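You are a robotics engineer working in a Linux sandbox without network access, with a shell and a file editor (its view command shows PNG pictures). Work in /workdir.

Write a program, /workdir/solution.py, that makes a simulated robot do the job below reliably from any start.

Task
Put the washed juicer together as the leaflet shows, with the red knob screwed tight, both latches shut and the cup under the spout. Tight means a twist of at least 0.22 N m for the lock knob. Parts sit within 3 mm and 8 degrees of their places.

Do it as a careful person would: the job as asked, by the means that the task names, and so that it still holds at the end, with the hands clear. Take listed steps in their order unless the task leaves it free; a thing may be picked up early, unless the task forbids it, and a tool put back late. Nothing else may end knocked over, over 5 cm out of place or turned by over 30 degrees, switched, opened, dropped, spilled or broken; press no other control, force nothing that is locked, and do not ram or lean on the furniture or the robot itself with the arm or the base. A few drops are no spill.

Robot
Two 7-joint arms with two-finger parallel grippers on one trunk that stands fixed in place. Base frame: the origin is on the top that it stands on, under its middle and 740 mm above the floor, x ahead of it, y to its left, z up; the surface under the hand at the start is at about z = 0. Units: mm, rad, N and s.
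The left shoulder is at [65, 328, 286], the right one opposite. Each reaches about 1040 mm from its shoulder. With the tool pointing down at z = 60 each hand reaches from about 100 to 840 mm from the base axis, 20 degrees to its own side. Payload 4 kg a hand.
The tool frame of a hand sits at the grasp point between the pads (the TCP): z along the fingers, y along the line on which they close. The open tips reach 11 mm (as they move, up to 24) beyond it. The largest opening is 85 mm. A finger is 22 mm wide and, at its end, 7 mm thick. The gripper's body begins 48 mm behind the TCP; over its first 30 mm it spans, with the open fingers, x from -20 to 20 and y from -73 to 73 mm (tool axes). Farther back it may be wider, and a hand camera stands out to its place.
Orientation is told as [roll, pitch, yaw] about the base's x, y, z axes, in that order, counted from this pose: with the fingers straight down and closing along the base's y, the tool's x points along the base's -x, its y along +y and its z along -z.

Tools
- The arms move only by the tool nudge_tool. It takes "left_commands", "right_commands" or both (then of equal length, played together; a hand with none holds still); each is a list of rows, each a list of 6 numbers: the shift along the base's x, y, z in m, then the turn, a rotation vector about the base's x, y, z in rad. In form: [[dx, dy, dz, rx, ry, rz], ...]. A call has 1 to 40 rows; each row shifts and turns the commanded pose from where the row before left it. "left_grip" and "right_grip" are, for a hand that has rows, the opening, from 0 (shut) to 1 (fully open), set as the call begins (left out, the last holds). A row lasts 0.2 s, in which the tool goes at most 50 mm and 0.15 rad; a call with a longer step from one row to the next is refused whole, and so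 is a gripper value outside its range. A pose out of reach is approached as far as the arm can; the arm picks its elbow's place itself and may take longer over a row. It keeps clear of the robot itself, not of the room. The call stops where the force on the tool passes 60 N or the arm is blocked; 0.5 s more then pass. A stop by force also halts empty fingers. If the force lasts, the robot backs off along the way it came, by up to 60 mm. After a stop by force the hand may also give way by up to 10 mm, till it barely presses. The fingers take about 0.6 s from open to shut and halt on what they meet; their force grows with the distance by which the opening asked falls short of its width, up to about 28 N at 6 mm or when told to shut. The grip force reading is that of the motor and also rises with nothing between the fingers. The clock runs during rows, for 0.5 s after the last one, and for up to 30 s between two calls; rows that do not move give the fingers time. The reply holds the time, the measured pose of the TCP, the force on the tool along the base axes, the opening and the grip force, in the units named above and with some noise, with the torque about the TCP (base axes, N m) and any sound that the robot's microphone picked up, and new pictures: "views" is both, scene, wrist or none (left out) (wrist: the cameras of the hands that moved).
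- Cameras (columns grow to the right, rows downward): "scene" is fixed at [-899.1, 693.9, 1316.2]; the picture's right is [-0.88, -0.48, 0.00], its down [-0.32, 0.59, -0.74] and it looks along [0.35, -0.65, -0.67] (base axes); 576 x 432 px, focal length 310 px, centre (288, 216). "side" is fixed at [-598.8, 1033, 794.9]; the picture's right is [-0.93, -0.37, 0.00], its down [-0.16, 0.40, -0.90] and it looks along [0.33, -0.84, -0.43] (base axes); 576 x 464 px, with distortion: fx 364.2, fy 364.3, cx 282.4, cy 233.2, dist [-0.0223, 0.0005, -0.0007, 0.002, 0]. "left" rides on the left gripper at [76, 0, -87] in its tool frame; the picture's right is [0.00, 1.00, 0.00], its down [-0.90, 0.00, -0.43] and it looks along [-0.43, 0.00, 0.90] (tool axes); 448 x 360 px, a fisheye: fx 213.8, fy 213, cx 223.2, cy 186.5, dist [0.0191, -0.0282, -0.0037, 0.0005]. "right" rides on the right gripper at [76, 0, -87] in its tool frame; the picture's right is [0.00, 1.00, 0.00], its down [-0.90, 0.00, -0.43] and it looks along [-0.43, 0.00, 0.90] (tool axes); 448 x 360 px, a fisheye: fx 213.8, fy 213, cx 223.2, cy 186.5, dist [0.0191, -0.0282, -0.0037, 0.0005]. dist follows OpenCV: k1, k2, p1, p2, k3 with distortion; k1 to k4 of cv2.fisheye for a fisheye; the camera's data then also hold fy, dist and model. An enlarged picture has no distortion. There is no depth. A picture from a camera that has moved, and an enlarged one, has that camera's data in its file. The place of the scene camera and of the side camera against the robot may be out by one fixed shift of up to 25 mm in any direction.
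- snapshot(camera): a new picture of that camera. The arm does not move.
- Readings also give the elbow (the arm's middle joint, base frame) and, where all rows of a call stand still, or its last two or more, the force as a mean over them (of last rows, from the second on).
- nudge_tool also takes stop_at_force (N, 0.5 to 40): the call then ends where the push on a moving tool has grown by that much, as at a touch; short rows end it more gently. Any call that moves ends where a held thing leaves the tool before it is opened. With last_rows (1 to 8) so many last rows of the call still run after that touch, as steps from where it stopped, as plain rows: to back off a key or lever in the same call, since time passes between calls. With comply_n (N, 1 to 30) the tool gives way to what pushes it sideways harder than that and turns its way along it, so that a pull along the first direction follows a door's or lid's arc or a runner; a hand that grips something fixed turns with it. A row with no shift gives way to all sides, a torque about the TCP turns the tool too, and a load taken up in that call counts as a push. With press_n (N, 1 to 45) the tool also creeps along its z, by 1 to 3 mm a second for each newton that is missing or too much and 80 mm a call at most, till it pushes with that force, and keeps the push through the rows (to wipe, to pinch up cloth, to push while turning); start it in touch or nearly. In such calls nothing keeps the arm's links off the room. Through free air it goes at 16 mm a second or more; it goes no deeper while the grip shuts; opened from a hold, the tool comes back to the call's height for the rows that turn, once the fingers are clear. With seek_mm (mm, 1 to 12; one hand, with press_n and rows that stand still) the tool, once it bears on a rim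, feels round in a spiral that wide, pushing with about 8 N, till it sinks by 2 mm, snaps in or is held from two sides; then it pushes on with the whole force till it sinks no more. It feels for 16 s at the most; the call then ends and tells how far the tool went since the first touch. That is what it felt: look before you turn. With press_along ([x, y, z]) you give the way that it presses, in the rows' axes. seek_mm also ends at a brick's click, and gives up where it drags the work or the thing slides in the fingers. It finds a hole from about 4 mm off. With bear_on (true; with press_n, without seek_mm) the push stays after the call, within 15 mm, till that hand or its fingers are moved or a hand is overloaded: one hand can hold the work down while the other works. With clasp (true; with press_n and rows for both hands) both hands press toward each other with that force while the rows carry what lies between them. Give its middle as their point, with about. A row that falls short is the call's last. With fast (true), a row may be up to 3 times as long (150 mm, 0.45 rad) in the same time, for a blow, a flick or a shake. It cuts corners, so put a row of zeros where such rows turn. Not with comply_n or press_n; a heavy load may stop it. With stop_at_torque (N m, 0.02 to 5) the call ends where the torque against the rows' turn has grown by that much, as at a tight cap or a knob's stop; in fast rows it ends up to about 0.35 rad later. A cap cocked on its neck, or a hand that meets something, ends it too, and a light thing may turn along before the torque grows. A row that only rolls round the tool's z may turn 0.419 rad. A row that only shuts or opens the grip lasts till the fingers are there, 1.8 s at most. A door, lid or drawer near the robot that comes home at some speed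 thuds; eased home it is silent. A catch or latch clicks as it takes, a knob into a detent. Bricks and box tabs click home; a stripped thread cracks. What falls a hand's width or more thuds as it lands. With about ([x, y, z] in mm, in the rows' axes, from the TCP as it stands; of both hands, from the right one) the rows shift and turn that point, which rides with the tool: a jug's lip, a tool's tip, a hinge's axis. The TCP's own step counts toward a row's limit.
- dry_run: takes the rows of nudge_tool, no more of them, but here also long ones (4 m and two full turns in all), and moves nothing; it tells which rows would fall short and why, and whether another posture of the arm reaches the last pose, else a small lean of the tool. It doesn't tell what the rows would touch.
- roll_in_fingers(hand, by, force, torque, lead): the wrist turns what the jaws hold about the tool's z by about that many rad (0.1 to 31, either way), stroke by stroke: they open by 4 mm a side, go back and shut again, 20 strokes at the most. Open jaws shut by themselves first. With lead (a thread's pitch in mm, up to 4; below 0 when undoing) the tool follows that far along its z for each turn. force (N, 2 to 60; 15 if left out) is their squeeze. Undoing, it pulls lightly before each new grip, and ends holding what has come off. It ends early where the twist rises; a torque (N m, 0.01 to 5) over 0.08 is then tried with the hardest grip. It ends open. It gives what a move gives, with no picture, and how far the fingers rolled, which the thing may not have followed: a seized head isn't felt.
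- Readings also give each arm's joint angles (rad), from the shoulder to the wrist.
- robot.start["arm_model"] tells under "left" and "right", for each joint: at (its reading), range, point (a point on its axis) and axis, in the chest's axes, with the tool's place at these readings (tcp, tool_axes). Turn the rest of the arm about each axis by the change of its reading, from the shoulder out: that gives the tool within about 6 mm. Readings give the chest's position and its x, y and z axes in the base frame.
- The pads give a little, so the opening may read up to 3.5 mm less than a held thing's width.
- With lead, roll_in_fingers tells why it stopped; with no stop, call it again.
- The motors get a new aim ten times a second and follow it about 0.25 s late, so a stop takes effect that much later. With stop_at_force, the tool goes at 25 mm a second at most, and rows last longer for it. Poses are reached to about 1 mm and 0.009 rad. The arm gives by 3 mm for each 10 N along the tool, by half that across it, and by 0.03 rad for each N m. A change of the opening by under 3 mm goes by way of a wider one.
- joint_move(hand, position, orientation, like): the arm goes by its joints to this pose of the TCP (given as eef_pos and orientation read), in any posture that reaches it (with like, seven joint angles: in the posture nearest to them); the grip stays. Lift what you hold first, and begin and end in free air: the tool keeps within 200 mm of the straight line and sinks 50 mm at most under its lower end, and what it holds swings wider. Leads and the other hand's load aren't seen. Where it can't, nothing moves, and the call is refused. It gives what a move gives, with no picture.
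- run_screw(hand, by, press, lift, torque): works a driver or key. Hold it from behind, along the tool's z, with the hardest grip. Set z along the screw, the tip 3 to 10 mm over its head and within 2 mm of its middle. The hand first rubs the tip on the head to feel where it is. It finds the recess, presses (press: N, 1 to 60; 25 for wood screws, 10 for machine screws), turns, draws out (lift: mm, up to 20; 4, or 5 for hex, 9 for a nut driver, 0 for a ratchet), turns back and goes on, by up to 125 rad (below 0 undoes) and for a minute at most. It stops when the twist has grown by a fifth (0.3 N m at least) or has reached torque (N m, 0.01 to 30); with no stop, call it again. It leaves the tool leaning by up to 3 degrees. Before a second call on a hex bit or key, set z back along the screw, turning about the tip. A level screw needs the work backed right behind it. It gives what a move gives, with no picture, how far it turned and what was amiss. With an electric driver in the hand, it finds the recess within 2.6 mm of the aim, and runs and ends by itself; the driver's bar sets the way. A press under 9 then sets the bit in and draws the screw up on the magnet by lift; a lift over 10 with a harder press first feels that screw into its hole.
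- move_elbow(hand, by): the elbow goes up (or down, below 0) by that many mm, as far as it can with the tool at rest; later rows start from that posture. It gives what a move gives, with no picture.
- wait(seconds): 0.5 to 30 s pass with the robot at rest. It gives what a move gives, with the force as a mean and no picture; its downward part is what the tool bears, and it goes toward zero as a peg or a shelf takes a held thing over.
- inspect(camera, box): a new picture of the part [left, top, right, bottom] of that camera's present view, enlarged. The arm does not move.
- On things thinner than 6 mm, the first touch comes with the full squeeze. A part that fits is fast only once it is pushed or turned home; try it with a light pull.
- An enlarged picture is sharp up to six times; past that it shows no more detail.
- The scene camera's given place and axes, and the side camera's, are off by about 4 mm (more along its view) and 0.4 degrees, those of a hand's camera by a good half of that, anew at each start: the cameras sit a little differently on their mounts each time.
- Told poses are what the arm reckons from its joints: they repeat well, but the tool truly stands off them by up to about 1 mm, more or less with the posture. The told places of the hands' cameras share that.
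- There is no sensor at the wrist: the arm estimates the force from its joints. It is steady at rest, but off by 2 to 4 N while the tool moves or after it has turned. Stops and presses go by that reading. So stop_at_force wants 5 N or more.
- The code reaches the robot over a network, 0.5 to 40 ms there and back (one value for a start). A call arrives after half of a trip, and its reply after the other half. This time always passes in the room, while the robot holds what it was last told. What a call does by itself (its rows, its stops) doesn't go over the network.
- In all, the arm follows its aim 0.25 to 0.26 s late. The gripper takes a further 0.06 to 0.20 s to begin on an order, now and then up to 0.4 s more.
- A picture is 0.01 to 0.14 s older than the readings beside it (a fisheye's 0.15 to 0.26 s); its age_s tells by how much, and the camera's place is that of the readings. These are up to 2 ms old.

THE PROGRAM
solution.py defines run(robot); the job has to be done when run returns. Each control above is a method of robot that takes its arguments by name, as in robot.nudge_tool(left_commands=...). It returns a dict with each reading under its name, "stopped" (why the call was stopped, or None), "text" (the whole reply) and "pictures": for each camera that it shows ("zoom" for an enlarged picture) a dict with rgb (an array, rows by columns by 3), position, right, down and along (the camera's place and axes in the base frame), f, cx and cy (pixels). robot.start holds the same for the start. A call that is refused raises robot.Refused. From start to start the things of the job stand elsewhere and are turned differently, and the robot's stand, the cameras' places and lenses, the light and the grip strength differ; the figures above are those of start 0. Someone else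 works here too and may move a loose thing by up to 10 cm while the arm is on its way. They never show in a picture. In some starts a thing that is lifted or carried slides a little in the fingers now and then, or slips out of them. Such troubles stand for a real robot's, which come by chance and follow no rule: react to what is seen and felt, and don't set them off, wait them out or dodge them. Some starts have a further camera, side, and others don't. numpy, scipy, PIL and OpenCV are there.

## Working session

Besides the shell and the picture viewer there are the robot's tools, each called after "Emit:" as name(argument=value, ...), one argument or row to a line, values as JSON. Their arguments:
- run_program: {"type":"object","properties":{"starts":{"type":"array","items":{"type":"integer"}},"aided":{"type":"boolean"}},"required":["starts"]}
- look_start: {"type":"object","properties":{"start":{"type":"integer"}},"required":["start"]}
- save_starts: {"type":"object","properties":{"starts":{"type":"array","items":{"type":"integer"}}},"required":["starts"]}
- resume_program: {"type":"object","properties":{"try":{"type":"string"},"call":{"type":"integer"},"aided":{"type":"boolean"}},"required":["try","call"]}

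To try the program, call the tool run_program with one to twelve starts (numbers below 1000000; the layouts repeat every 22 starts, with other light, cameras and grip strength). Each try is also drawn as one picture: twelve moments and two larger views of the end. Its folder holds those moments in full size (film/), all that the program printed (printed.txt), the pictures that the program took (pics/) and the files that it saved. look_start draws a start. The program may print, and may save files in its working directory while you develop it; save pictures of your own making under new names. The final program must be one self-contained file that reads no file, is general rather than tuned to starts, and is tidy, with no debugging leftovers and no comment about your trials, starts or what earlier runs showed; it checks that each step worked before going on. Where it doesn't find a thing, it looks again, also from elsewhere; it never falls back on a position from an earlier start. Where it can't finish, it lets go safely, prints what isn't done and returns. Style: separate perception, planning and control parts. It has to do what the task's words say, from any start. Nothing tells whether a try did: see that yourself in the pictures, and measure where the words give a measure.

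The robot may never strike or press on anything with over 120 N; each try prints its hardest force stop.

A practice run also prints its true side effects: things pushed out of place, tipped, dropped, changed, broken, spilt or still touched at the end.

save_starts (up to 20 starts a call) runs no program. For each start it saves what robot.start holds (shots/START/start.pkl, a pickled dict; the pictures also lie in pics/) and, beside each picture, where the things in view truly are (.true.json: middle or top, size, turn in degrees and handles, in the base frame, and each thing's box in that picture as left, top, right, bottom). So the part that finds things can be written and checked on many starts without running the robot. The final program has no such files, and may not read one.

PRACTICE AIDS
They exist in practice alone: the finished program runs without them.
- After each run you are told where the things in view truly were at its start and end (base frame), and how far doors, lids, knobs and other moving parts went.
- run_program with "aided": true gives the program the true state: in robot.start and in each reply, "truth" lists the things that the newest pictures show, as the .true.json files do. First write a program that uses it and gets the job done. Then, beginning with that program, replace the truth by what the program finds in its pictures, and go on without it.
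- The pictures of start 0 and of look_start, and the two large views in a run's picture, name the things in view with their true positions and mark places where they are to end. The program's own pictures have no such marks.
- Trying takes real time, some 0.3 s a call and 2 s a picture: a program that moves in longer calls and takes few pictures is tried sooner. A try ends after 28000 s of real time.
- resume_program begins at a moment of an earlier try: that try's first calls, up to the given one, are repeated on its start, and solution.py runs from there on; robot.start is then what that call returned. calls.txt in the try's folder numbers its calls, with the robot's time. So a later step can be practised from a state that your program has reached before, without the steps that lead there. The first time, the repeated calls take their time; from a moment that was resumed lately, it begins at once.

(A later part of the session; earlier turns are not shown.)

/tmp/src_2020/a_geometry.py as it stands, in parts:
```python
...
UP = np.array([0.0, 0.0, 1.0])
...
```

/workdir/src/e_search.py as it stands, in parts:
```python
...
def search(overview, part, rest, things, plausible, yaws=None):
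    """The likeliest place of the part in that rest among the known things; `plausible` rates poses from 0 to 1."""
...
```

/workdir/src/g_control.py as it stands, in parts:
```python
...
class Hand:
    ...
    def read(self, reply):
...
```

Emit:
run_program(
  starts=[131,132,133,134],
  aided=true,
)

```text
start 131: the program ran to its end; ended at 1088 s after 560 calls; force stops 0; side effects: none; picture: runs/031_start131/film.png
truly, at the start (base frame, mm): juicer motor unit middle [395.0, -686.0, 72.0], turned -98.0 degrees; pulp drawer middle [129.0, -1021.0, 39.0], turned -160.0 degrees; juice bowl middle [422.0, -965.0, 23.0], turned -90.0 degrees; seal collar middle [193.0, -389.0, 8.0], turned 69.0 degrees; drive coupling middle [210.0, -558.0, 8.0], turned 83.0 degrees; mesh basket middle [391.0, -466.0, 19.0], turned -7.0 degrees; juicer cover middle [399.0, -289.0, 40.0], turned -79.0 degrees; feed dish middle [167.0, -702.0, 15.0], turned 44.0 degrees; food pusher middle [84.0, -514.0, 43.0], turned 85.0 degrees; spout tip middle [177.0, -321.0, 13.0], turned -16.0 degrees; tasting cup middle [233.0, -887.0, 40.0], turned -147.0 degrees; lock knob middle [154.0, -820.0, 11.0], turned -149.0 degrees; cane mill leaflet middle [647.0, 100.0, 133.0], turned -90.0 degrees; cane trough middle [500.0, -50.0, 12.0], turned -90.0 degrees; cane trough middle [395.0, -50.0, 12.0], turned -90.0 degrees; right lid latch middle [352.0, -770.0, 106.0], turned to 30.0 degrees (shut 0.0, open 30.0)
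truly, at the end (base frame, mm): juicer motor unit middle [395.0, -686.0, 72.0], turned -98.0 degrees; pulp drawer middle [311.0, -646.0, 49.0], turned -98.0 degrees; juice bowl middle [393.0, -675.0, 118.0], turned -98.0 degrees; seal collar middle [435.0, -663.0, 106.0], turned -87.0 degrees; drive coupling middle [435.0, -663.0, 122.0], turned 22.0 degrees; mesh basket middle [435.0, -663.0, 137.0], turned -38.0 degrees; juicer cover middle [395.0, -658.0, 174.0], turned -97.0 degrees; feed dish middle [434.0, -664.0, 213.0], turned 38.0 degrees; food pusher middle [435.0, -663.0, 205.0], turned 74.0 degrees; spout tip middle [421.0, -763.0, 114.0], turned -98.0 degrees; tasting cup middle [420.0, -768.0, 48.0], turned -124.0 degrees; lock knob middle [435.0, -663.0, 141.0], turned -128.0 degrees; right lid latch middle [356.0, -738.0, 115.0], turned to 0.0 degrees (shut 0.0, open 30.0); left lid latch middle [379.0, -571.0, 115.0], turned to 0.0 degrees (shut 0.0, open 30.0); white bearing block middle [202.0, 675.0, 26.0], turned -90.0 degrees; black bearing block middle [202.0, 620.0, 18.0], turned -90.0 degrees
truly, parts that move: right lid latch turns from 0 (shut) to 30 (open) degrees: 30 at the start, -0 to 30 on the way, 0 at the end; left lid latch turns from 0 (shut) to 30 (open) degrees: 30 at the start, -0 to 30 on the way, 0 at the end
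Trying again: the coupling is not where it was.
Trying again: the coupling slipped out of the fingers.
Trying again: the pusher slipped out of the fingers.
clock 1088 real 1878 cpu 222 mem 293

start 132: the program ran to its end; ended at 1117 s after 569 calls; force stops 0; side effects: none; picture: runs/031_start132/film.png
truly, at the start (base frame, mm): juicer motor unit middle [361.0, -184.0, 72.0], turned -89.0 degrees; pulp drawer middle [43.0, -518.0, 39.0], turned 139.0 degrees; juice bowl middle [404.0, -468.0, 23.0], turned -166.0 degrees; seal collar middle [138.0, 223.0, 8.0], turned -45.0 degrees; drive coupling middle [207.0, -19.0, 8.0], turned 67.0 degrees; mesh basket middle [594.0, -23.0, 19.0], turned 125.0 degrees; juicer cover middle [479.0, 240.0, 40.0], turned -73.0 degrees; feed dish middle [334.0, 30.0, 15.0], turned -94.0 degrees; food pusher middle [274.0, 183.0, 43.0], turned -34.0 degrees; spout tip middle [122.0, 119.0, 13.0], turned -122.0 degrees; tasting cup middle [174.0, -304.0, 40.0], turned -82.0 degrees; lock knob middle [509.0, -174.0, 11.0], turned -86.0 degrees; left lid latch middle [328.0, -40.0, 106.0], turned to 30.0 degrees (shut 0.0, open 30.0); right lid latch middle [331.0, -273.0, 106.0], turned to 30.0 degrees (shut 0.0, open 30.0); juicer leaflet middle [646.0, -391.0, 133.0], turned -90.0 degrees; crank middle [249.0, 394.0, 13.0], turned -90.0 degrees
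truly, at the end (base frame, mm): juicer motor unit middle [361.0, -184.0, 72.0], turned -89.0 degrees; pulp drawer middle [271.0, -158.0, 49.0], turned -89.0 degrees; juice bowl middle [357.0, -174.0, 118.0], turned -89.0 degrees; seal collar middle [397.0, -155.0, 106.0], turned -44.0 degrees; drive coupling middle [398.0, -155.0, 122.0], turned 31.0 degrees; mesh basket middle [398.0, -156.0, 137.0], turned 91.0 degrees; juicer cover middle [357.0, -156.0, 174.0], turned -89.0 degrees; feed dish middle [397.0, -154.0, 213.0], turned -119.0 degrees; food pusher middle [398.0, -154.0, 205.0], turned -76.0 degrees; spout tip middle [399.0, -256.0, 114.0], turned -90.0 degrees; tasting cup middle [399.0, -263.0, 48.0], turned -37.0 degrees; lock knob middle [397.0, -155.0, 141.0], turned -11.0 degrees; thumb nut middle [195.0, 653.0, 8.0], turned -90.0 degrees; bridge bar middle [195.0, 743.0, 8.0], turned 0.0 degrees; thumb nut middle [195.0, 597.0, 8.0], turned -90.0 degrees; thumb nut middle [195.0, 541.0, 8.0], turned -90.0 degrees
truly, parts that move: left lid latch turns from 0 (shut) to 30 (open) degrees: 30 at the start, -0 to 30 on the way, 0 at the end; right lid latch turns from 0 (shut) to 30 (open) degrees: 30 at the start, -0 to 30 on the way, 0 at the end
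Trying again: the bowl slipped out of the fingers.
Trying again: the bowl is not where it was.
Trying again: the bowl slipped out of the fingers.
clock 1117 real 2031 cpu 242 mem 289

start 133: the program ran to its end; ended at 1023 s after 483 calls; force stops 0; side effects: none; picture: runs/031_start133/film.png
truly, at the start (base frame, mm): juicer motor unit middle [357.0, -219.0, 72.0], turned 91.0 degrees; pulp drawer middle [-34.0, -448.0, 39.0], turned 18.0 degrees; juice bowl middle [362.0, -471.0, 23.0], turned -94.0 degrees; seal collar middle [183.0, 50.0, 8.0], turned -134.0 degrees; drive coupling middle [144.0, -153.0, 8.0], turned -87.0 degrees; mesh basket middle [516.0, -22.0, 19.0], turned 100.0 degrees; juicer cover middle [387.0, 194.0, 40.0], turned -91.0 degrees; feed dish middle [312.0, 34.0, 15.0], turned -97.0 degrees; food pusher middle [50.0, 214.0, 43.0], turned 162.0 degrees; spout tip middle [172.0, -44.0, 13.0], turned -26.0 degrees; tasting cup middle [156.0, -435.0, 40.0], turned -41.0 degrees; lock knob middle [79.0, -516.0, 11.0], turned 24.0 degrees; left lid latch middle [391.0, -363.0, 106.0], turned to 30.0 degrees (shut 0.0, open 30.0); right lid latch middle [387.0, -130.0, 106.0], turned to 30.0 degrees (shut 0.0, open 30.0); juicer leaflet middle [597.0, -400.0, 133.0], turned -90.0 degrees
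truly, at the end (base frame, mm): juicer motor unit middle [357.0, -219.0, 72.0], turned 91.0 degrees; pulp drawer middle [446.0, -246.0, 49.0], turned 91.0 degrees; juice bowl middle [361.0, -229.0, 118.0], turned 91.0 degrees; seal collar middle [321.0, -248.0, 106.0], turned -163.0 degrees; drive coupling middle [320.0, -248.0, 122.0], turned -29.0 degrees; mesh basket middle [320.0, -249.0, 137.0], turned 91.0 degrees; juicer cover middle [361.0, -247.0, 174.0], turned 91.0 degrees; feed dish middle [321.0, -248.0, 213.0], turned -138.0 degrees; food pusher middle [322.0, -248.0, 205.0], turned 133.0 degrees; spout tip middle [319.0, -147.0, 114.0], turned 91.0 degrees; tasting cup middle [319.0, -141.0, 48.0], turned 124.0 degrees; lock knob middle [321.0, -248.0, 141.0], turned 55.0 degrees; bridge bar middle [145.0, 693.0, 8.0], turned 0.0 degrees; thumb nut middle [145.0, 603.0, 8.0], turned -90.0 degrees; thumb nut middle [145.0, 547.0, 8.0], turned -90.0 degrees; thumb nut middle [145.0, 491.0, 8.0], turned -90.0 degrees
truly, parts that move: left lid latch turns from 0 (shut) to 30 (open) degrees: 30 at the start, -0 to 30 on the way, 0 at the end; right lid latch turns from 0 (shut) to 30 (open) degrees: 30 at the start, -0 to 30 on the way, 0 at the end
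clock 1023 real 1795 cpu 205 mem 292

start 134: the program ran to its end; ended at 1001 s after 465 calls; force stops 0; side effects: none; picture: runs/031_start134/film.png
truly, at the start (base frame, mm): juicer motor unit middle [366.0, -289.0, 72.0], turned -90.0 degrees; pulp drawer middle [165.0, -444.0, 39.0], turned -2.0 degrees; juice bowl middle [384.0, -592.0, 23.0], turned -88.0 degrees; seal collar middle [129.0, -2.0, 8.0], turned -176.0 degrees; drive coupling middle [185.0, -115.0, 8.0], turned 37.0 degrees; mesh basket middle [565.0, -118.0, 19.0], turned 10.0 degrees; juicer cover middle [438.0, 118.0, 40.0], turned -93.0 degrees; feed dish middle [394.0, -58.0, 15.0], turned -85.0 degrees; food pusher middle [128.0, 225.0, 43.0], turned -155.0 degrees; spout tip middle [285.0, -88.0, 13.0], turned 139.0 degrees; tasting cup middle [196.0, -303.0, 40.0], turned 74.0 degrees; lock knob middle [434.0, -439.0, 11.0], turned 63.0 degrees; right lid latch middle [334.0, -377.0, 106.0], turned to 30.0 degrees (shut 0.0, open 30.0); left lid latch middle [334.0, -144.0, 106.0], turned to 30.0 degrees (shut 0.0, open 30.0); juicer leaflet middle [647.0, -450.0, 133.0], turned -90.0 degrees
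truly, at the end (base frame, mm): juicer motor unit middle [366.0, -289.0, 72.0], turned -90.0 degrees; pulp drawer middle [277.0, -261.0, 49.0], turned -90.0 degrees; juice bowl middle [362.0, -279.0, 118.0], turned -90.0 degrees; seal collar middle [402.0, -260.0, 106.0], turned 124.0 degrees; drive coupling middle [402.0, -261.0, 122.0], turned 30.0 degrees; mesh basket middle [403.0, -262.0, 137.0], turned -30.0 degrees; juicer cover middle [362.0, -261.0, 174.0], turned -90.0 degrees; feed dish middle [402.0, -262.0, 213.0], turned -110.0 degrees; food pusher middle [402.0, -262.0, 205.0], turned 130.0 degrees; spout tip middle [402.0, -362.0, 114.0], turned -91.0 degrees; tasting cup middle [400.0, -369.0, 48.0], turned 119.0 degrees; lock knob middle [402.0, -261.0, 141.0], turned 91.0 degrees; bridge bar middle [195.0, 643.0, 8.0], turned 0.0 degrees; bridge bar middle [195.0, 765.0, 8.0], turned 0.0 degrees; black bearing block middle [202.0, 855.0, 18.0], turned -90.0 degrees; thumb nut middle [195.0, 553.0, 8.0], turned -90.0 degrees
truly, parts that move: right lid latch turns from 0 (shut) to 30 (open) degrees: 30 at the start, -0 to 30 on the way, 0 at the end; left lid latch turns from 0 (shut) to 30 (open) degrees: 30 at the start, -0 to 30 on the way, 0 at the end
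clock 1001 real 1830 cpu 187 mem 292
```

```bash
cd /workdir/tools; export OMP_NUM_THREADS=1 OPENBLAS_NUM_THREADS=1; timeout 100 python3 endst.py '031*' v; for s in 131 132 133 134; do echo == $s; grep -E "roll |pinched|check spout|check cup|MISHAP" ../runs/031_start$s/log.txt | cut -c1-200; done
```

```text
031_start131 tip 1 [0.0, 0.0] []
031_start132 tip 4 [0.0, 0.0] []
031_start133 tip 1 [0.0, 0.0] []
031_start134 tip 3 [0.0, 0.0] []
pulp drawer  4 mean [-0.   0.2  0.3  0.6  0.   0. ] min [-0.5 -0.4  0.3  0.3  0.   0. ] max [0.4 0.6 0.3 0.9 0.  0. ]
cup          4 mean [ 0.  -0.6  0.   1.3  0.   0. ] min [-1.3 -2.5  0.   0.4  0.   0. ] max [1.  0.1 0.  2.7 0.  0. ]
bowl         4 mean [-0.2 -0.3  0.5  0.7  0.   0. ] min [-0.6 -0.5  0.5  0.6  0.   0. ] max [ 0.  -0.   0.5  0.8  0.   0. ]
spout tip    4 mean [-0.3 -0.  -1.   1.1  2.2 -0.5] min [-0.4 -0.5 -1.   1.1  1.  -1. ] max [ 0.   0.2 -1.   1.1  4.   0. ]
seal collar  4 mean [-0.5 -0.1  0.5  0.8  0.   0. ] min [-1.  -0.5  0.5  0.6  0.   0. ] max [-0.3  0.   0.5  1.2  0.   0. ]
coupling     4 mean [-0.3  0.4  0.   0.7  0.  -0. ] min [-0.3 -0.5  0.   0.4  0.  -0. ] max [ 0.   1.   0.   1.1  0.  -0. ]
basket       4 mean [-0.   0.6  0.   1.1  0.   0. ] min [-1.3 -0.1  0.   0.4  0.  -0. ] max [1.  1.  0.  1.7 0.  0. ]
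lock knob    4 mean [-0.3 -0.1  0.   0.4  0.   0. ] min [-0.4 -0.5  0.   0.4  0.   0. ] max [0.  0.  0.  0.5 0.  0. ]
cover        4 mean [-0.1 -0.2  0.   0.3  0.   0.2] min [-0.4 -0.5  0.   0.1  0.   0. ] max [ 0.  -0.   0.   0.6  0.   1. ]
feed dish    4 mean [ 0.  -0.4  0.   1.   0.   0. ] min [-1.4 -0.9  0.   0.4  0.   0. ] max [1.  0.  0.  1.4 0.  0. ]
pusher       4 mean [-0.3 -0.1  0.   1.1  0.   0. ] min [-1.3 -1.   0.   0.4  0.   0. ] max [1.  1.  0.  1.7 0.  0. ]
== 131
[106 t186 c61] check cup #18 at[ 419.88 -772.37    8.33] s0.79 n529 err[ 0.   -1.07  0.33] yaw0.0 tilt0.5/0 age0 [-1.51 -1.2   0.01] 1.927 0.008
[122 t204 c62] check cup #21 at[ 420.25 -769.28    7.38] s0.76 n527 err[ 0.32 -1.02 -0.62] yaw0.0 tilt0.4/0 age0 [ 0.22  1.04 -0.09] 1.063 0.007
[203 t322 c86] check spout tip #46 at[ 421.25 -763.98  101.29] s0.98 n280 err[-0.13 -1.04 -0.22] yaw-0.3 tilt2.9/3 age0 [-0.39  0.27 -1.02] 1.128 0.051
[206 t326 c89] check spout tip #49 at[ 421.43 -764.47  102.27] s0.98 n287 err[ 0.45 -1.54  0.73] yaw-0.2 tilt4.7/2 age0 [-0.12 -0.51 -0.47] 0.702 0.082
[208 t330 c89] roll spout tip #50 at[ 421.91 -764.27  102.56] s0.99 n304 err[ 0.42 -1.27  1.05] yaw-0.3 tilt2.3/2 age0 [-0.31 -1.08 -0.13] -2.300
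[210 t331 c89] roll spout tip #51 at[ 421.92 -764.26  102.55] s0.99 n304 err[ 0.43 -1.26  1.04] yaw-0.2 tilt2.3/2 age0 [-0.32 -1.08 -0.15] -2.310
[212 t333 c90] roll spout tip #52 at[ 421.93 -764.26  102.55] s0.99 n304 err[ 0.44 -1.26  1.04] yaw-0.2 tilt2.3/2 age0 [-0.33 -1.07 -0.14] -2.317
[214 t334 c90] roll spout tip #53 at[ 421.92 -764.27  102.57] s0.99 n304 err[ 0.43 -1.27  1.06] yaw-0.2 tilt2.3/2 age0 [-0.32 -1.08 -0.13] -2.323
[216 t336 c90] roll spout tip #54 at[ 421.92 -764.27  102.56] s0.99 n304 err[ 0.43 -1.27  1.05] yaw-0.2 tilt2.3/2 age0 [-0.32 -1.08 -0.14] -2.308
[218 t337 c91] roll spout tip #55 at[ 421.92 -764.26  102.55] s0.99 n304 err[ 0.43 -1.27  1.04] yaw-0.2 tilt2.3/2 age0 [-0.32 -1.08 -0.14] -2.314
[252 t386 c99] MISHAP the coupling is not where it was
[280 t423 c107] MISHAP the coupling slipped out of the fingers
[453 t899 c184] MISHAP the pusher slipped out of the fingers
[533 t1057 c217] check spout tip #125 at[ 420.65 -764.52  102.41] s0.95 n274 err[ 0.6  -0.6   0.76] yaw-0.1 tilt9.0/9 age0 [ 0.75 -0.12 -0.34] 0.835 0.158
[535 t1061 c218] roll spout tip #127 at[ 420.7  -764.59  102.4 ] s0.96 n290 err[ 0.64 -0.66  0.75] yaw-0.1 tilt8.9/9 age0 [ 0.98 -2.03 -0.2 ] -8.917
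[541 t1068 c218] pinched 25.200 [  0.5 -10.1  -1.9]
[547 t1074 c220] check spout tip #130 at[ 421.61 -764.33  102.09] s0.96 n271 err[ 0.88 -1.19  0.59] yaw0.3 tilt1.4/1 age0 [ 0.32 -0.15 -0.05] 0.361 0.025
[549 t1077 c220] roll spout tip #131 at[ 421.81 -764.21  102.29] s0.92 n290 err[ 1.09 -1.05  0.79] yaw0.4 tilt1.5/1 age0 [ 0.36 -0.22  0.16] -1.143
[551 t1079 c221] roll spout tip #132 at[ 421.82 -764.19  102.28] s0.92 n290 err[ 1.09 -1.04  0.78] yaw0.3 tilt1.4/1 age0 [ 0.34 -0.21  0.15] -1.135
[553 t1080 c221] roll spout tip #133 at[ 421.83 -764.2   102.29] s0.92 n290 err[ 1.1  -1.04  0.79] yaw0.3 tilt1.4/1 age0 [ 0.35 -0.2   0.15] -1.125
[555 t1081 c221] roll spout tip #134 at[ 421.82 -764.19  102.29] s0.92 n290 err[ 1.1  -1.03  0.79] yaw0.4 tilt1.4/1 age0 [ 0.33 -0.21  0.15] -1.144
[557 t1083 c221] roll spout tip #135 at[ 421.82 -764.19  102.28] s0.93 n290 err[ 1.09 -1.03  0.77] yaw0.4 tilt1.4/1 age0 [ 0.34 -0.21  0.14] -1.131
[559 t1084 c222] roll spout tip #136 at[ 421.83 -764.19  102.29] s0.93 n290 err[ 1.1  -1.03  0.79] yaw0.3 tilt1.4/1 age0 [ 0.34 -0.21  0.15] -1.134
== 132
[114 t228 c79] check cup #17 at[ 398.56 -260.93    7.57] s0.78 n400 err[-0.33 -0.86 -0.43] yaw0.0 tilt0.2/0 age0 [ 1.9   1.   -0.02] 2.146 0.003
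[127 t243 c80] check cup #20 at[ 397.98 -263.12    6.84] s0.81 n427 err[-0.93 -0.08 -1.16] yaw0.0 tilt0.1/0 age0 [-0.5  -0.95 -0.51] 1.186 0.002
[138 t274 c82] MISHAP the bowl slipped out of the fingers
[156 t308 c93] MISHAP the bowl is not where it was
[176 t344 c104] MISHAP the bowl slipped out of the fingers
[242 t458 c125] check spout tip #43 at[ 398.11 -257.1   101.84] s0.85 n242 err[-0.16 -1.12  0.34] yaw-0.2 tilt1.2/3 age0 [-0.43  0.34  0.21] 0.590 0.022
[245 t461 c132] check spout tip #54 at[ 400.39 -257.09  102.12] s0.84 n239 err[-0.26 -1.11  0.51] yaw-0.3 tilt7.6/4 age0 [-0.31  0.82  0.25] 0.907 0.133
[247 t469 c136] roll spout tip #63 at[ 399.92 -256.7   102.6 ] s0.83 n257 err[-0.53 -0.72  1.02] yaw0.7 tilt6.6/5 age0 [-0.71  2.02  0.84] 6.638
[251 t478 c136] pinched 24.800 [ 0.6 -9.4 -0.9]
[257 t484 c138] check spout tip #66 at[ 398.73 -256.89  102.7 ] s0.90 n240 err[-0.54 -0.84  1.2 ] yaw0.8 tilt1.3/2 age0 [-0.2   0.24  0.13] 0.338 0.024
[259 t486 c138] roll spout tip #67 at[ 398.63 -256.88  102.52] s0.87 n256 err[-0.61 -0.84  1.02] yaw0.7 tilt1.1/2 age0 [-0.15  0.41 -0.05] 1.103
[261 t488 c138] roll spout tip #68 at[ 398.61 -256.86  102.54] s0.87 n256 err[-0.63 -0.82  1.04] yaw0.7 tilt1.1/2 age0 [-0.18  0.39 -0.03] 1.094
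[263 t489 c139] roll spout tip #69 at[ 398.63 -256.88  102.52] s0.87 n256 err[-0.62 -0.84  1.02] yaw0.7 tilt1.2/2 age0 [-0.16  0.41 -0.05] 1.132
[265 t491 c143] roll spout tip #78 at[ 398.61 -256.93  102.48] s0.84 n256 err[-0.62 -0.87  0.97] yaw0.7 tilt1.1/2 age0 [-0.1   0.39 -0.1 ] 1.057
[267 t497 c144] roll spout tip #79 at[ 398.65 -256.86  102.56] s0.87 n256 err[-0.6  -0.82  1.06] yaw0.7 tilt1.2/2 age0 [-0.17  0.43 -0.01] 1.147
[269 t498 c144] roll spout tip #80 at[ 398.63 -256.9   102.52] s0.86 n256 err[-0.62 -0.85  1.02] yaw0.7 tilt1.1/2 age0 [-0.14  0.41 -0.05] 1.114
[492 t1026 c223] check spout tip #139 at[ 399.03 -257.02  102.49] s0.89 n271 err[-1.22 -0.87  0.92] yaw0.2 tilt5.8/6 age0 [ 0.85  0.02 -0.02] 0.847 0.101
[494 t1030 c223] roll spout tip #140 at[ 399.02 -257.01  102.53] s0.89 n291 err[-1.22 -0.85  0.96] yaw0.2 tilt5.8/6 age0 [1.01 1.27 0.08] 5.723
[498 t1035 c223] pinched 25.200 [-2.2 -9.6  1.1]
[504 t1041 c226] check spout tip #143 at[ 399.46 -256.38  101.87] s0.88 n269 err[-0.99 -0.25  0.29] yaw0.5 tilt6.7/7 age0 [ 0.51  0.74 -0.19] 0.919 0.117
[506 t1044 c226] roll spout tip #144 at[ 399.56 -256.46  102.11] s0.89 n289 err[-0.91 -0.32  0.52] yaw0.5 tilt6.8/7 age0 [0.74 2.3  0.13] 6.733
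[512 t1052 c226] pinched 25.200 [ 1.9 -8.5 -0.9]
[518 t1057 c228] check spout tip #147 at[ 398.92 -256.33  102.03] s0.89 n274 err[-1.34 -0.17  0.46] yaw0.2 tilt5.8/6 age0 [ 0.66  0.69 -0.04] 0.957 0.102
[520 t1061 c228] roll spout tip #148 at[ 399.27 -256.7   102.29] s0.87 n290 err[-1.01 -0.54  0.73] yaw0.1 tilt5.9/6 age0 [1.21 2.3  0.29] 5.865
[526 t1068 c228] pinched 25.200 [ 0.8 -9.2 -0.5]
[532 t1074 c229] check spout tip #151 at[ 399.32 -257.06  102.53] s0.88 n272 err[-0.79 -0.9   0.98] yaw-0.0 tilt5.1/5 age0 [0.78 0.57 0.15] 0.976 0.090
[534 t1076 c229] roll spout tip #152 at[ 399.01 -256.86  102.65] s0.87 n290 err[-1.11 -0.69  1.1 ] yaw-0.1 tilt5.2/5 age0 [0.75 1.38 0.32] 5.127
[536 t1077 c232] roll spout tip #161 at[ 399.01 -256.9   102.66] s0.84 n290 err[-1.12 -0.73  1.11] yaw-0.1 tilt5.2/5 age0 [0.79 1.38 0.34] 5.140
[538 t1081 c235] roll spout tip #170 at[ 399.01 -256.89  102.67] s0.83 n290 err[-1.12 -0.72  1.12] yaw-0.1 tilt5.2/5 age0 [0.78 1.38 0.34] 5.137
[540 t1084 c235] roll spout tip #171 at[ 399.   -256.85  102.63] s0.86 n290 err[-1.12 -0.68  1.08] yaw-0.1 tilt5.2/5 age0 [0.74 1.37 0.3 ] 5.133
[542 t1086 c237] roll spout tip #180 at[ 399.02 -256.91  102.68] s0.84 n290 err[-1.11 -0.74  1.13] yaw-0.1 tilt5.2/5 age0 [0.8  1.39 0.36] 5.151
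[544 t1089 c240] roll spout tip #189 at[ 399.02 -256.89  102.66] s0.82 n290 err[-1.11 -0.72  1.11] yaw-0.1 tilt5.2/5 age0 [0.78 1.39 0.33] 5.162
[550 t1099 c240] pinched 25.200 [-3.5 -8.9  3.5]
[556 t1104 c241] check spout tip #192 at[ 399.21 -256.76  102.42] s0.90 n273 err[-0.6  -0.59  0.89] yaw0.6 tilt3.8/4 age0 [0.64 0.45 0.01] 0.785 0.067
[558 t1107 c241] roll spout tip #193 at[ 398.98 -256.71  102.58] s0.90 n293 err[-0.84 -0.53  1.05] yaw0.6 tilt3.8/4 age0 [0.77 1.03 0.2 ] 3.753
[560 t1108 c242] roll spout tip #194 at[ 398.99 -256.74  102.61] s0.93 n293 err[-0.84 -0.56  1.08] yaw0.6 tilt3.9/4 age0 [0.8  1.05 0.23] 3.787
[562 t1109 c242] roll spout tip #195 at[ 398.97 -256.69  102.59] s0.90 n293 err[-0.85 -0.52  1.07] yaw0.6 tilt3.8/4 age0 [0.75 1.03 0.21] 3.755
[564 t1110 c242] roll spout tip #196 at[ 398.97 -256.68  102.58] s0.92 n293 err[-0.85 -0.51  1.05] yaw0.6 tilt3.8/4 age0 [0.73 1.03 0.2 ] 3.746
[566 t1112 c242] roll spout tip #197 at[ 398.98 -256.69  102.57] s0.92 n293 err[-0.84 -0.52  1.05] yaw0.6 tilt3.8/4 age0 [0.75 1.04 0.19] 3.754
[568 t1113 c242] roll spout tip #198 at[ 398.98 -256.69  102.6 ] s0.90 n293 err[-0.85 -0.52  1.07] yaw0.6 tilt3.9/4 age0 [0.75 1.03 0.22] 3.769
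== 133
[104 t197 c60] check cup #16 at[ 317.98 -138.12    7.26] s0.67 n498 err[-0.92  0.82 -0.74] yaw0.0 tilt0.2/0 age0 [ 0.57 -1.79  0.08] 1.874 0.003
[116 t211 c63] check cup #19 at[ 318.29 -140.01    7.62] s0.68 n497 err[-0.6   0.94 -0.38] yaw0.0 tilt0.2/0 age0 [-0.42  0.04  0.12] 0.436 0.003
[173 t326 c97] check spout tip #36 at[ 318.58 -145.86  102.55] s0.97 n286 err[0.86 1.09 0.98] yaw-0.5 tilt5.9/8 age0 [-0.07  0.53  0.45] 0.698 0.103
[176 t330 c100] check spout tip #39 at[ 317.59 -145.95  103.05] s0.98 n285 err[-0.16  1.02  1.48] yaw-0.5 tilt5.7/8 age0 [-0.08  0.64  0.34] 0.729 0.100
[178 t333 c100] roll spout tip #40 at[ 317.67 -145.68  103.17] s0.97 n307 err[-0.02  1.29  1.6 ] yaw-0.5 tilt6.0/6 age0 [0.24 1.82 0.52] 5.991
[182 t339 c100] pinched 24.800 [-1.6  8.9  2.3]
[188 t344 c102] check spout tip #43 at[ 318.57 -146.01  102.63] s0.95 n288 err[0.13 1.15 1.12] yaw0.1 tilt2.7/2 age0 [0.03 0.32 0.14] 0.347 0.047
[190 t348 c103] roll spout tip #44 at[ 318.6  -145.93  103.06] s0.98 n306 err[0.18 1.19 1.55] yaw0.1 tilt2.7/2 age0 [-0.04  0.85  0.59] 2.633
[192 t349 c103] roll spout tip #45 at[ 318.6  -145.92  103.07] s0.98 n306 err[0.17 1.2  1.55] yaw0.1 tilt2.7/2 age0 [-0.04  0.85  0.59] 2.623
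[194 t350 c103] roll spout tip #46 at[ 318.6  -145.94  103.06] s0.98 n306 err[0.17 1.18 1.55] yaw0.1 tilt2.7/2 age0 [-0.05  0.85  0.58] 2.627
[196 t352 c103] roll spout tip #47 at[ 318.5  -145.93  103.06] s0.98 n306 err[0.07 1.18 1.55] yaw0.1 tilt2.7/2 age0 [-0.05  0.95  0.58] 2.636
[198 t353 c104] roll spout tip #48 at[ 318.52 -145.93  103.07] s0.98 n306 err[0.09 1.19 1.56] yaw0.1 tilt2.7/2 age0 [-0.04  0.93  0.6 ] 2.638
[200 t354 c104] roll spout tip #49 at[ 318.51 -145.92  103.07] s0.97 n306 err[0.08 1.2  1.56] yaw0.1 tilt2.7/2 age0 [-0.03  0.94  0.6 ] 2.628
[441 t970 c198] check spout tip #111 at[ 316.97 -144.92  102.78] s0.90 n272 err[-0.14  1.97  1.13] yaw-0.4 tilt8.7/9 age0 [ 0.27  0.75 -0.08] 0.797 0.152
[443 t974 c199] roll spout tip #114 at[ 316.95 -144.97  102.65] s0.90 n291 err[-0.16  1.91  1.01] yaw-0.4 tilt8.7/9 age0 [ 0.35  2.67 -0.06] 8.686
[448 t982 c199] pinched 25.200 [-0.9  8.5  1.3]
[454 t987 c201] check spout tip #117 at[ 317.43 -144.88  102.78] s0.93 n275 err[-0.47  1.93  1.23] yaw0.2 tilt5.2/5 age0 [0.45 0.63 0.34] 0.843 0.090
[456 t990 c201] roll spout tip #118 at[ 317.35 -145.17  102.4 ] s0.93 n290 err[-0.53  1.64  0.85] yaw0.2 tilt5.2/5 age0 [0.37 1.82 0.02] 5.097
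[462 t997 c201] pinched 25.200 [-0.8  9.2  0.4]
[468 t1003 c203] check spout tip #121 at[ 318.29 -144.86  103.14] s0.93 n273 err[-0.37  1.93  1.64] yaw0.2 tilt1.8/1 age0 [0.31 0.19 0.22] 0.422 0.032
[470 t1006 c203] roll spout tip #122 at[ 318.13 -144.96  102.86] s0.95 n289 err[-0.53  1.85  1.36] yaw0.5 tilt1.8/1 age0 [ 0.43  0.68 -0.06] 1.514
[472 t1007 c204] roll spout tip #123 at[ 318.13 -144.96  102.85] s0.95 n289 err[-0.54  1.84  1.35] yaw0.5 tilt1.8/1 age0 [ 0.43  0.69 -0.06] 1.497
[474 t1008 c204] roll spout tip #124 at[ 318.13 -144.92  102.89] s0.95 n289 err[-0.53  1.88  1.39] yaw0.5 tilt1.8/1 age0 [ 0.47  0.68 -0.03] 1.504
[476 t1010 c204] roll spout tip #125 at[ 318.13 -144.95  102.87] s0.94 n289 err[-0.54  1.85  1.36] yaw0.5 tilt1.8/1 age0 [ 0.44  0.69 -0.05] 1.510
[478 t1011 c204] roll spout tip #126 at[ 318.12 -144.95  102.87] s0.95 n289 err[-0.54  1.86  1.36] yaw0.5 tilt1.8/1 age0 [ 0.44  0.69 -0.05] 1.512
[480 t1012 c204] roll spout tip #127 at[ 318.13 -144.95  102.86] s0.94 n289 err[-0.54  1.85  1.36] yaw0.5 tilt1.8/1 age0 [ 0.44  0.69 -0.06] 1.514
== 134
[136 t262 c74] check cup #22 at[ 400.54 -369.18    8.01] s0.70 n476 err[0.24 0.19 0.  ] yaw0.0 tilt0.7/0 age0 [-1.45  0.34 -0.26] 1.508 0.012
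[207 t380 c99] check spout tip #43 at[ 403.1  -362.    102.24] s0.95 n280 err[0.73 0.08 0.74] yaw-0.6 tilt1.7/2 age0 [ 0.07  0.15 -0.51] 0.535 0.031
[210 t384 c101] check spout tip #46 at[ 403.06 -362.06  101.91] s0.94 n281 err[0.65 0.04 0.41] yaw-0.3 tilt1.9/2 age0 [-0.14  0.11 -0.39] 0.427 0.034
[212 t387 c101] roll spout tip #47 at[ 403.09 -362.32  102.2 ] s0.97 n307 err[ 0.7  -0.23  0.7 ] yaw-0.6 tilt1.9/2 age0 [ 0.22  0.56 -0.09] 1.813
[214 t388 c101] roll spout tip #48 at[ 403.11 -362.23  102.21] s0.97 n307 err[ 0.72 -0.15  0.71] yaw-0.6 tilt1.9/2 age0 [ 0.13  0.58 -0.08] 1.822
[216 t390 c101] roll spout tip #49 at[ 403.1  -362.23  102.21] s0.96 n307 err[ 0.71 -0.15  0.71] yaw-0.6 tilt1.8/2 age0 [ 0.13  0.57 -0.08] 1.809
[218 t391 c102] roll spout tip #50 at[ 403.1  -362.23  102.19] s0.97 n307 err[ 0.7  -0.14  0.69] yaw-0.6 tilt1.9/2 age0 [ 0.13  0.56 -0.1 ] 1.825
[220 t392 c102] roll spout tip #51 at[ 403.11 -362.22  102.2 ] s0.97 n307 err[ 0.72 -0.14  0.7 ] yaw-0.6 tilt1.9/2 age0 [ 0.12  0.57 -0.09] 1.816
[222 t394 c102] roll spout tip #52 at[ 403.12 -362.23  102.21] s0.97 n307 err[ 0.72 -0.14  0.7 ] yaw-0.7 tilt1.9/2 age0 [ 0.13  0.58 -0.09] 1.822
[426 t958 c180] check spout tip #106 at[ 403.54 -362.8   102.14] s0.92 n269 err[ 0.25 -0.58  0.57] yaw-0.4 tilt6.0/6 age0 [1.22 0.68 0.04] 1.400 0.105
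[428 t962 c181] roll spout tip #107 at[ 403.58 -362.83  102.23] s0.92 n294 err[ 0.28 -0.61  0.66] yaw-0.4 tilt6.1/6 age0 [1.46 2.02 0.2 ] 5.984
[432 t967 c181] pinched 25.300 [ 0.2 -8.7 -1.1]
[438 t972 c183] check spout tip #110 at[ 403.76 -362.8   102.73] s0.92 n274 err[ 0.55 -0.59  1.17] yaw-0.3 tilt5.7/6 age0 [0.87 0.7  0.18] 1.137 0.099
[440 t975 c183] roll spout tip #111 at[ 403.98 -362.22  102.36] s0.91 n290 err[0.76 0.   0.8 ] yaw-0.3 tilt5.7/6 age0 [ 0.5   2.15 -0.13] 5.638
[446 t982 c183] pinched 25.300 [-1.2 -9.5 -1.5]
[452 t988 c185] check spout tip #114 at[ 403.23 -362.85  102.34] s0.92 n272 err[ 0.66 -0.64  0.83] yaw-0.1 tilt2.8/3 age0 [1.1  0.27 0.05] 1.135 0.050
[454 t991 c185] roll spout tip #115 at[ 403.36 -362.72  102.55] s0.94 n293 err[ 0.79 -0.51  1.03] yaw-0.1 tilt2.8/3 age0 [1.18 0.99 0.27] 2.663
[456 t992 c186] roll spout tip #116 at[ 403.36 -362.8   102.54] s0.93 n293 err[ 0.78 -0.59  1.02] yaw-0.1 tilt2.8/3 age0 [1.26 0.98 0.26] 2.653
[458 t994 c186] roll spout tip #117 at[ 403.36 -362.81  102.55] s0.93 n293 err[ 0.78 -0.59  1.03] yaw-0.1 tilt2.8/3 age0 [1.27 0.98 0.27] 2.661
[460 t995 c186] roll spout tip #118 at[ 403.37 -362.74  102.56] s0.93 n293 err[ 0.78 -0.53  1.04] yaw-0.1 tilt2.8/3 age0 [1.2  0.99 0.28] 2.679
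[462 t997 c186] roll spout tip #119 at[ 403.36 -362.82  102.55] s0.92 n293 err[ 0.78 -0.61  1.04] yaw-0.1 tilt2.8/3 age0 [1.28 0.98 0.27] 2.667
[464 t998 c187] roll spout tip #120 at[ 403.37 -362.74  102.56] s0.94 n293 err[ 0.79 -0.52  1.05] yaw-0.1 tilt2.8/3 age0 [1.2  0.99 0.28] 2.682
```

```bash
cd /workdir; for d in runs/027_*; do echo == $d; grep -E "DROP|GIVING|Traceback" $d/log.txt | cut -c1-170; done; cat tools/common.py; cat tools/p4.py tools/p6.py tools/sc.py | head -120
```

```text
== runs/027_start120
[205 t381 c99] DROP spout tip from [ 160.1  -378.03   43.27] to [179.0, -401.0, 13.0] tilt 90 age 0
[333 t814 c475] GIVING UP too many tries failed
== runs/027_start121
[65 t137 c44] DROP pulp drawer from [ 321.36 -391.84  103.62] to [277.0, -400.0, 39.0] tilt 0 age 0
[213 t426 c142] DROP seal collar from [233.61 186.72  39.87] to [233.0, 186.0, 8.0] tilt 0 age 0
[352 t650 c167] DROP lock knob from [ 244.97 -123.09  190.96] to [293.0, -147.0, 11.0] tilt 180 age 0
[469 t1060 c387] GIVING UP too many tries failed
== runs/027_start122
[126 t243 c85] DROP cup from [ 234.86 -462.06   90.41] to [144.0, -465.0, 25.0] tilt 86 age 0
[312 t568 c148] DROP coupling from [ 184.92 -238.8    52.59] to [184.0, -239.0, 8.0] tilt 0 age 0
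[453 t956 c175] DROP cover from [489.96  90.27 129.91] to [521.0, 84.0, 40.0] tilt 0 age 0
== runs/027_start123
[131 t251 c94] DROP bowl from [ 449.36 -297.96  133.62] to [407.0, -365.0, 23.0] tilt 0 age 0
[290 t534 c152] DROP basket from [602.73  70.07  16.96] to [603.0, 71.0, 19.0] tilt 0 age 0
[418 t920 c191] DROP feed dish from [341.1  107.4   50.84] to [366.0, 107.0, 15.0] tilt 0 age 0
== runs/027_start124
[143 t249 c81] DROP spout tip from [249.51  71.69 128.9 ] to [261.0, 84.0, 17.0] tilt 90 age 0
[303 t706 c744] GIVING UP too many tries failed
== runs/027_start125
[64 t125 c59] DROP pulp drawer from [ 312.6  -458.87  191.18] to [125.0, -414.0, 39.0] tilt 180 age 0
[377 t741 c335] DROP seal collar from [  73.17 -107.78  124.12] to [75.0, -105.0, 8.0] tilt 0 age 0
[543 t1192 c371] DROP cover from [ 360.22 -130.25  175.9 ] to [340.0, 51.0, 33.0] tilt 160 age 0
[847 t1784 c622] GIVING UP not found: cover
== runs/027_start126
[89 t169 c49] DROP cup from [  69.4  -533.52   58.46] to [71.0, -536.0, 40.0] tilt 0 age 0
[277 t483 c113] DROP coupling from [ 185.83 -351.73   16.57] to [188.0, -352.0, 8.0] tilt 0 age 0
[547 t1120 c201] DROP feed dish from [ 295.03 -211.17  120.77] to [323.0, -213.0, 15.0] tilt 0 age 0
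== runs/027_start127
[214 t393 c92] DROP bowl from [ 456.   -449.64   55.59] to [416.0, -468.0, 23.0] tilt 0 age 0
[367 t597 c119] DROP basket from [639.82   5.42  25.16] to [631.0, 3.0, 19.0] tilt 0 age 0
[537 t1041 c173] DROP pusher from [106.49 126.06  39.49] to [107.0, 74.0, 28.0] tilt 82 age 0
== runs/027_start128
[66 t136 c56] DROP pulp drawer from [ 212.07 -422.19  123.77] to [134.0, -554.0, 40.0] tilt 90 age 0
[214 t435 c150] DROP spout tip from [237.45 -35.99 129.38] to [198.0, -26.0, 13.0] tilt 90 age 0
[373 t918 c949] GIVING UP too many tries failed
== runs/027_start129
[95 t173 c61] DROP cup from [ 128.27 -451.53   54.92] to [127.0, -451.0, 40.0] tilt 0 age 0
[447 t940 c861] GIVING UP too many tries failed
== runs/027_start130
[207 t411 c175] DROP bowl from [ 449.13 -765.64   30.38] to [431.0, -725.0, 23.0] tilt 0 age 0
[316 t566 c194] DROP coupling from [ 184.72 -376.7    46.98] to [185.0, -377.0, 8.0] tilt 0 age 0
[496 t1023 c240] DROP feed dish from [ 402.89 -366.18  232.26] to [410.0, -371.0, 189.0] tilt 0 age 0
[606 t1250 c320] GIVING UP not found: feed dish
import sys; sys.path[:0]=['/workdir/src','/workdir/tools']
from f_planning import *
import truth as tr
NAMES={'juicer motor unit':(MOTOR,(-28,36.5)),'juice bowl':(BOWL,(-18,40)),'pulp drawer':(DRAWER,(0,13)),'tasting cup':(CUP,(0,0)),'lock knob':(KNOB,(0,0)),'drive coupling':(COUPLING,(0,0)),'mesh basket':(BASKET,(0,0)),'food pusher':(PUSHER,(0,0)),'seal collar':(COLLAR,(0,0)),'feed dish':(DISH,(0,0)),'spout tip':(TIP,(0,0)),'juicer cover':(COVER,(0,40))}
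def tpose(t,off=(0,0)): return upright(*t['centre'][:2],t['foot_top_z'][0] if 'foot_top_z' in t else 0,math.radians(t['yaw']))@shift(*off)
def fill(sc,T):
    for n,t in T.items():
        if n in NAMES: sc.put(NAMES[n][0],tpose(t,NAMES[n][1]))
        elif 'leaflet' in n: sc.things[n]=(LEAFLET.shape,tpose(t)); sc.wall=t['centre'][0]+100
    M=sc.pose(MOTOR)
    if 'juicer leaflet' not in sc.things:
        sc.things['juicer leaflet']=(LEAFLET.shape,upright(M[0,3]+270,M[1,3]-210,0,-math.pi/2)); sc.wall=max(M[0,3]+370,700)
    for s in(1,-1): sc.put_latch(s,LATCH_OPEN)
    sc.mark_out_table(); sc.busy='right'
def scene_of(s):
    st=tr.start(s); sc=Scene({h:Arm(st,h) for h in HANDS}); fill(sc,tr.things(s))
    sc.idle={h:sc.rest_balls(h) for h in HANDS}; return sc
"""offline righting plans: python3 p4.py layouts"""
from common import *
import time
exec(open('p3.py').read().split('for s in eval')[0])
for s in eval(sys.argv[1]):
    rng=np.random.default_rng(s); out=[]; t0=time.time()
    for p in PARTS:
        if len(sys.argv)>2 and p not in eval(sys.argv[2]): continue
        for r in p.rests[1:]:
            sc=scene_of(s); spot=free_spots(sc,p,sc.pose(p)[:3,3])[0] if rng.random()<.5 else apply(sc.pose(p),p.middle)[:2]
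            sc.put(p,upright(*spot,0,rng.uniform(0,6.28))@r.pose)
            m=plan_step(sc,p); tag=f"{p.name.split()[-1][:3]}{round(math.degrees(tilt_of(r.pose)))}"
            if m is None: out.append(tag+'--'+str(len(fallen_grasps(p,sc.pose(p))))); continue
            a,b=m.pick.hand,other_hand(m.pick.hand); g,k=m.pick.grasp,m.meeting.grasp
            t=shift(*m.pick.lift)@sc.pose(p)@g.tool; ta=m.meeting.pose@g.tool; tb=m.meeting.pose@k.tool; sc.take(p)
            w0,qa=trip(sc,a,t,sc.reach(a,t)[1][0],ta,g.width,apply(inverse(g.tool),p.shape.skin(8.)))
            sc.idle[a]=sc.arms[a].balls(ta,sc.arms[a].forward(qa[None])[1][0]); sc.things['h']=(hand_shape(round(g.width))+p.shape.moved(inverse(g.tool)),ta)
            rb=sc.rest_pose(b); w1,qb=trip(sc,b,rb,sc.reach(b,rb)[1][0],tb@shift(z=-90),85,None,[tb])
            sc.idle[b]=sc.arms[b].balls(tb,sc.arms[b].forward(qb[None])[1][0]); sc.things['h']=(hand_shape(round(k.width))+p.shape.moved(inverse(k.tool)),tb)
            w2,_=trip(sc,a,ta@shift(z=-90),qa,sc.rest_pose(a),m.meeting.release); del sc.things['h']; sc.idle[a]=sc.rest_balls(a)
            w3,_=trip(sc,b,tb,qb,shift(z=70)@m.place.target@k.tool,k.width,apply(inverse(k.tool),p.shape.skin(8.)),[m.place.target@k.tool])
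            out.append(f"{tag}{a[0]} {w0}/{w1}/{w2}/{w3}")
    print(s,'; '.join(out),'|',round(time.time()-t0),flush=True)
from c1 import *
import time
def full_scene(run,n,upto):
    D=pickle.load(open(f'/workdir/runs/{run}/fits/{n:03d}.pkl','rb')); s=int(run.split('start')[-1]); sc=scene_of(s%22); old=scene_from(D['things'],upto); sc.things=old.things; sc.assembly=old.assembly; return sc,D
if __name__=='__main__':
  sc,D=full_scene('027_start121',74,KNOB); p=upright(295.1,-147.5); sc.put(KNOB,p); print(apply(inverse(sc.pose(MOTOR)),p[:3,3]))
  base=KNOB.grasps
  for tag,g in (('base',[]),('shallow',across(18,28,5,3)),('lean55',across(13,28,9,3,leans=np.radians([55,-55]))),('both',across(16,28,6,3,leans=np.radians([42,-42,55,-55])))):
    KNOB.grasps=base+makeshift(g); t0=time.time(); H=Handling(sc,KNOB,p); P=H.picks(3); m=plan_step(sc,KNOB)
    print(tag,[(round(c,1),k.hand,k.opening,k.grasp.tool[:3,2].round(2)) for c,k in P],m and (m.pick.hand,m.home,m.pick.grasp.tool[:3,2].round(2)),round(time.time()-t0))
from sv import *
def load_scan(f):
    D=pickle.load(open(f,'rb')); s=int(f.split('start')[-1].split('/')[0].split('_')[0]); st=tr.start(s%22)
    return [unpack(d) for d in D['views']],{h:Arm(st,h) for h in HANDS},{**tr.things(s%22),**D['truth']},D
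def overlay(v,shape,pose,others=None,im=None):
    im=v.rgb.copy() if im is None else im; t=Trace(v,shape,pose,others)
    if len(t):
        for p,s in zip(t.drawn(pose)[1],t.support(pose)): cv2.circle(im,(int(round(p[0])),int(round(p[1]))),1 if len(sys.argv)>9 else 0,(0,255,255) if s>.5 else (255,0,255),-1)
    return im
```

```bash
cd /workdir; for d in runs/0[12]*_start* runs/031*; do [ -f $d/log.txt ] || continue; grep -q "slipped out" $d/log.txt || continue; python3 - $d <<'E'
import sys,re
d=sys.argv[1]; L=open(d+'/log.txt').read().split('\n')
for i,l in enumerate(L):
    if 'slipped out' in l and 'MISHAP' in l:
        prev=[x for x in L[max(0,i-6):i] if x.startswith('      .')]
        m=re.search(r' p\[([^\]]*)\]',prev[-1]) if prev else None
        call=prev[-1].split()[3] if prev else ''
        nxt=[x for x in L[i:i+150] if re.search(r'\] (found|sight) ',x) and l.split('the ')[1].split(' slipped')[0] in x and 'at[' in x][:1]
        print(d[5:],l[l.index('the '):].replace(' slipped out of the fingers',''),call,m and m.group(1),'|',re.sub(r'.*at\[','[',nxt[0])[:95] if nxt else '', '| GAVE UP' if any('GIVING' in x for x in L) else '')
E
done
```

```text
015_start33 the pusher joint_move  328.3 -135.7  354.7 |  | GAVE UP
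015_start36 the cup nudge_tool  412.8 -291.5  108.  | [ 419.8  -294.64    0.  ] s0.91 n239 err[ 1.8   0.36 -8.  ] yaw0.0 tilt0.0/0 age0 
020_start50 the pusher nudge_tool 152.5  61.3 179.  |  
023_start72 the pulp drawer joint_move  173.2 -411.6  190.1 | [  10.25 -557.97   39.8 ] s0.73 n209 err[-1.23  0.49 -0.2 ] yaw-57.8 tilt90.0/90 age0 1.571 
023_start72 the feed dish joint_move  453.5 -329.5  273.5 | [ 399.16 -185.26    0.  ] s0.69 n332 err[-0.84 -1.26  0.  ] yaw0.0 tilt0.0/0 age0 0.000 
023_start75 the cover joint_move 410.5 -54.9 259.4 | [449.67  80.32   0.  ] s0.78 n561 err[-0.75  0.12 -0.  ] yaw0.2 tilt0.0/0 age0 0.000 
023_start75 the pusher joint_move 313.2 -14.5 316.  | [198.12 157.     0.  ] s0.80 n119 err[ 0.12 -0.    0.  ] yaw0.0 tilt0.0/0 age0 0.000 
025_start101 the feed dish nudge_tool 397.9 106.  137.1 | [365.51 103.     0.  ] s0.79 n674 err[-0.49 -1.    0.  ] yaw0.0 tilt0.0/0 age0 0.000 
025_start103 the pulp drawer nudge_tool  138.9 -725.1  170.  | [ 146.17 -757.96    0.  ] s0.62 n490 err[-1.05 -2.37  0.  ] yaw0.4 tilt0.0/0 age0 0.000 | GAVE UP
025_start103 the pulp drawer joint_move  233.4 -248.4  206.5 |  | GAVE UP
025_start109 the cup nudge_tool  232.6 -889.9  130.1 | [ 231.48 -887.87    0.  ] s0.88 n117 err[-1.52 -0.87  0.  ] yaw0.0 tilt0.0/0 age0 0.000 
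026_start112 the pulp drawer nudge_tool  162.9 -518.9  152.2 |  | GAVE UP
027_start120 the bowl nudge_tool  390.3 -564.3  116.3 | [ 445.24 -559.4     0.  ] s0.83 n1422 err[ 0.1  -0.06 -0.5 ] yaw0.4 tilt0.0/0 age0 0.000 | GAVE UP
027_start121 the coupling joint_move 347.8  84.2 175.  | [194.63 260.42   0.  ] s0.71 n92 err[ 0.63 -1.58 -0.  ] yaw1.8 tilt0.0/0 age0 0.000 | GAVE UP
027_start127 the cup joint_move  354.6 -434.   220.4 | [ 403.23 -314.7     0.  ] s0.56 n120 err[212.23 192.3   15.  ] yaw0.0 tilt0.0/86 age0 0.000 
027_start127 the feed dish joint_move 428.5 -48.9 233.3 | [354.47 -40.3    0.  ] s0.75 n653 err[-0.53 -0.3   0.  ] yaw0.0 tilt0.0/0 age0 0.000 
027_start130 the pulp drawer nudge_tool  255.7 -736.3  176.6 | [ 275.66 -617.47   39.45] s0.72 n235 err[-1.83 -0.81 -0.55] yaw-51.5 tilt90.0/90 age0 1.571 | GAVE UP
031_start131 the coupling joint_move  302.7 -601.3  217.4 | [ 213.5 -531.2    0. ] s0.75 n182 err[ 0.5 -2.2 -0. ] yaw0.4 tilt0.0/0 age0 0.000 
031_start131 the pusher nudge_tool   84.7 -546.7  175.4 | [  68.46 -555.24   21.47] s0.73 n257 err[ 0.99 -1.98 -0.55] yaw0.0 tilt82.0/82 age0 1.431 
031_start132 the bowl nudge_tool  419.2 -447.5  122.  | [ 430.54 -500.87    0.  ] s0.79 n1392 err[-1.21 -1.9  -0.5 ] yaw0.0 tilt0.0/0 age0 0.000 
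031_start132 the bowl nudge_tool  440.9 -502.9  139.5 | [ 383.18 -556.17    0.  ] s0.77 n1335 err[-1.44 -1.57 -0.5 ] yaw0.5 tilt0.0/0 age0 0.000 
```

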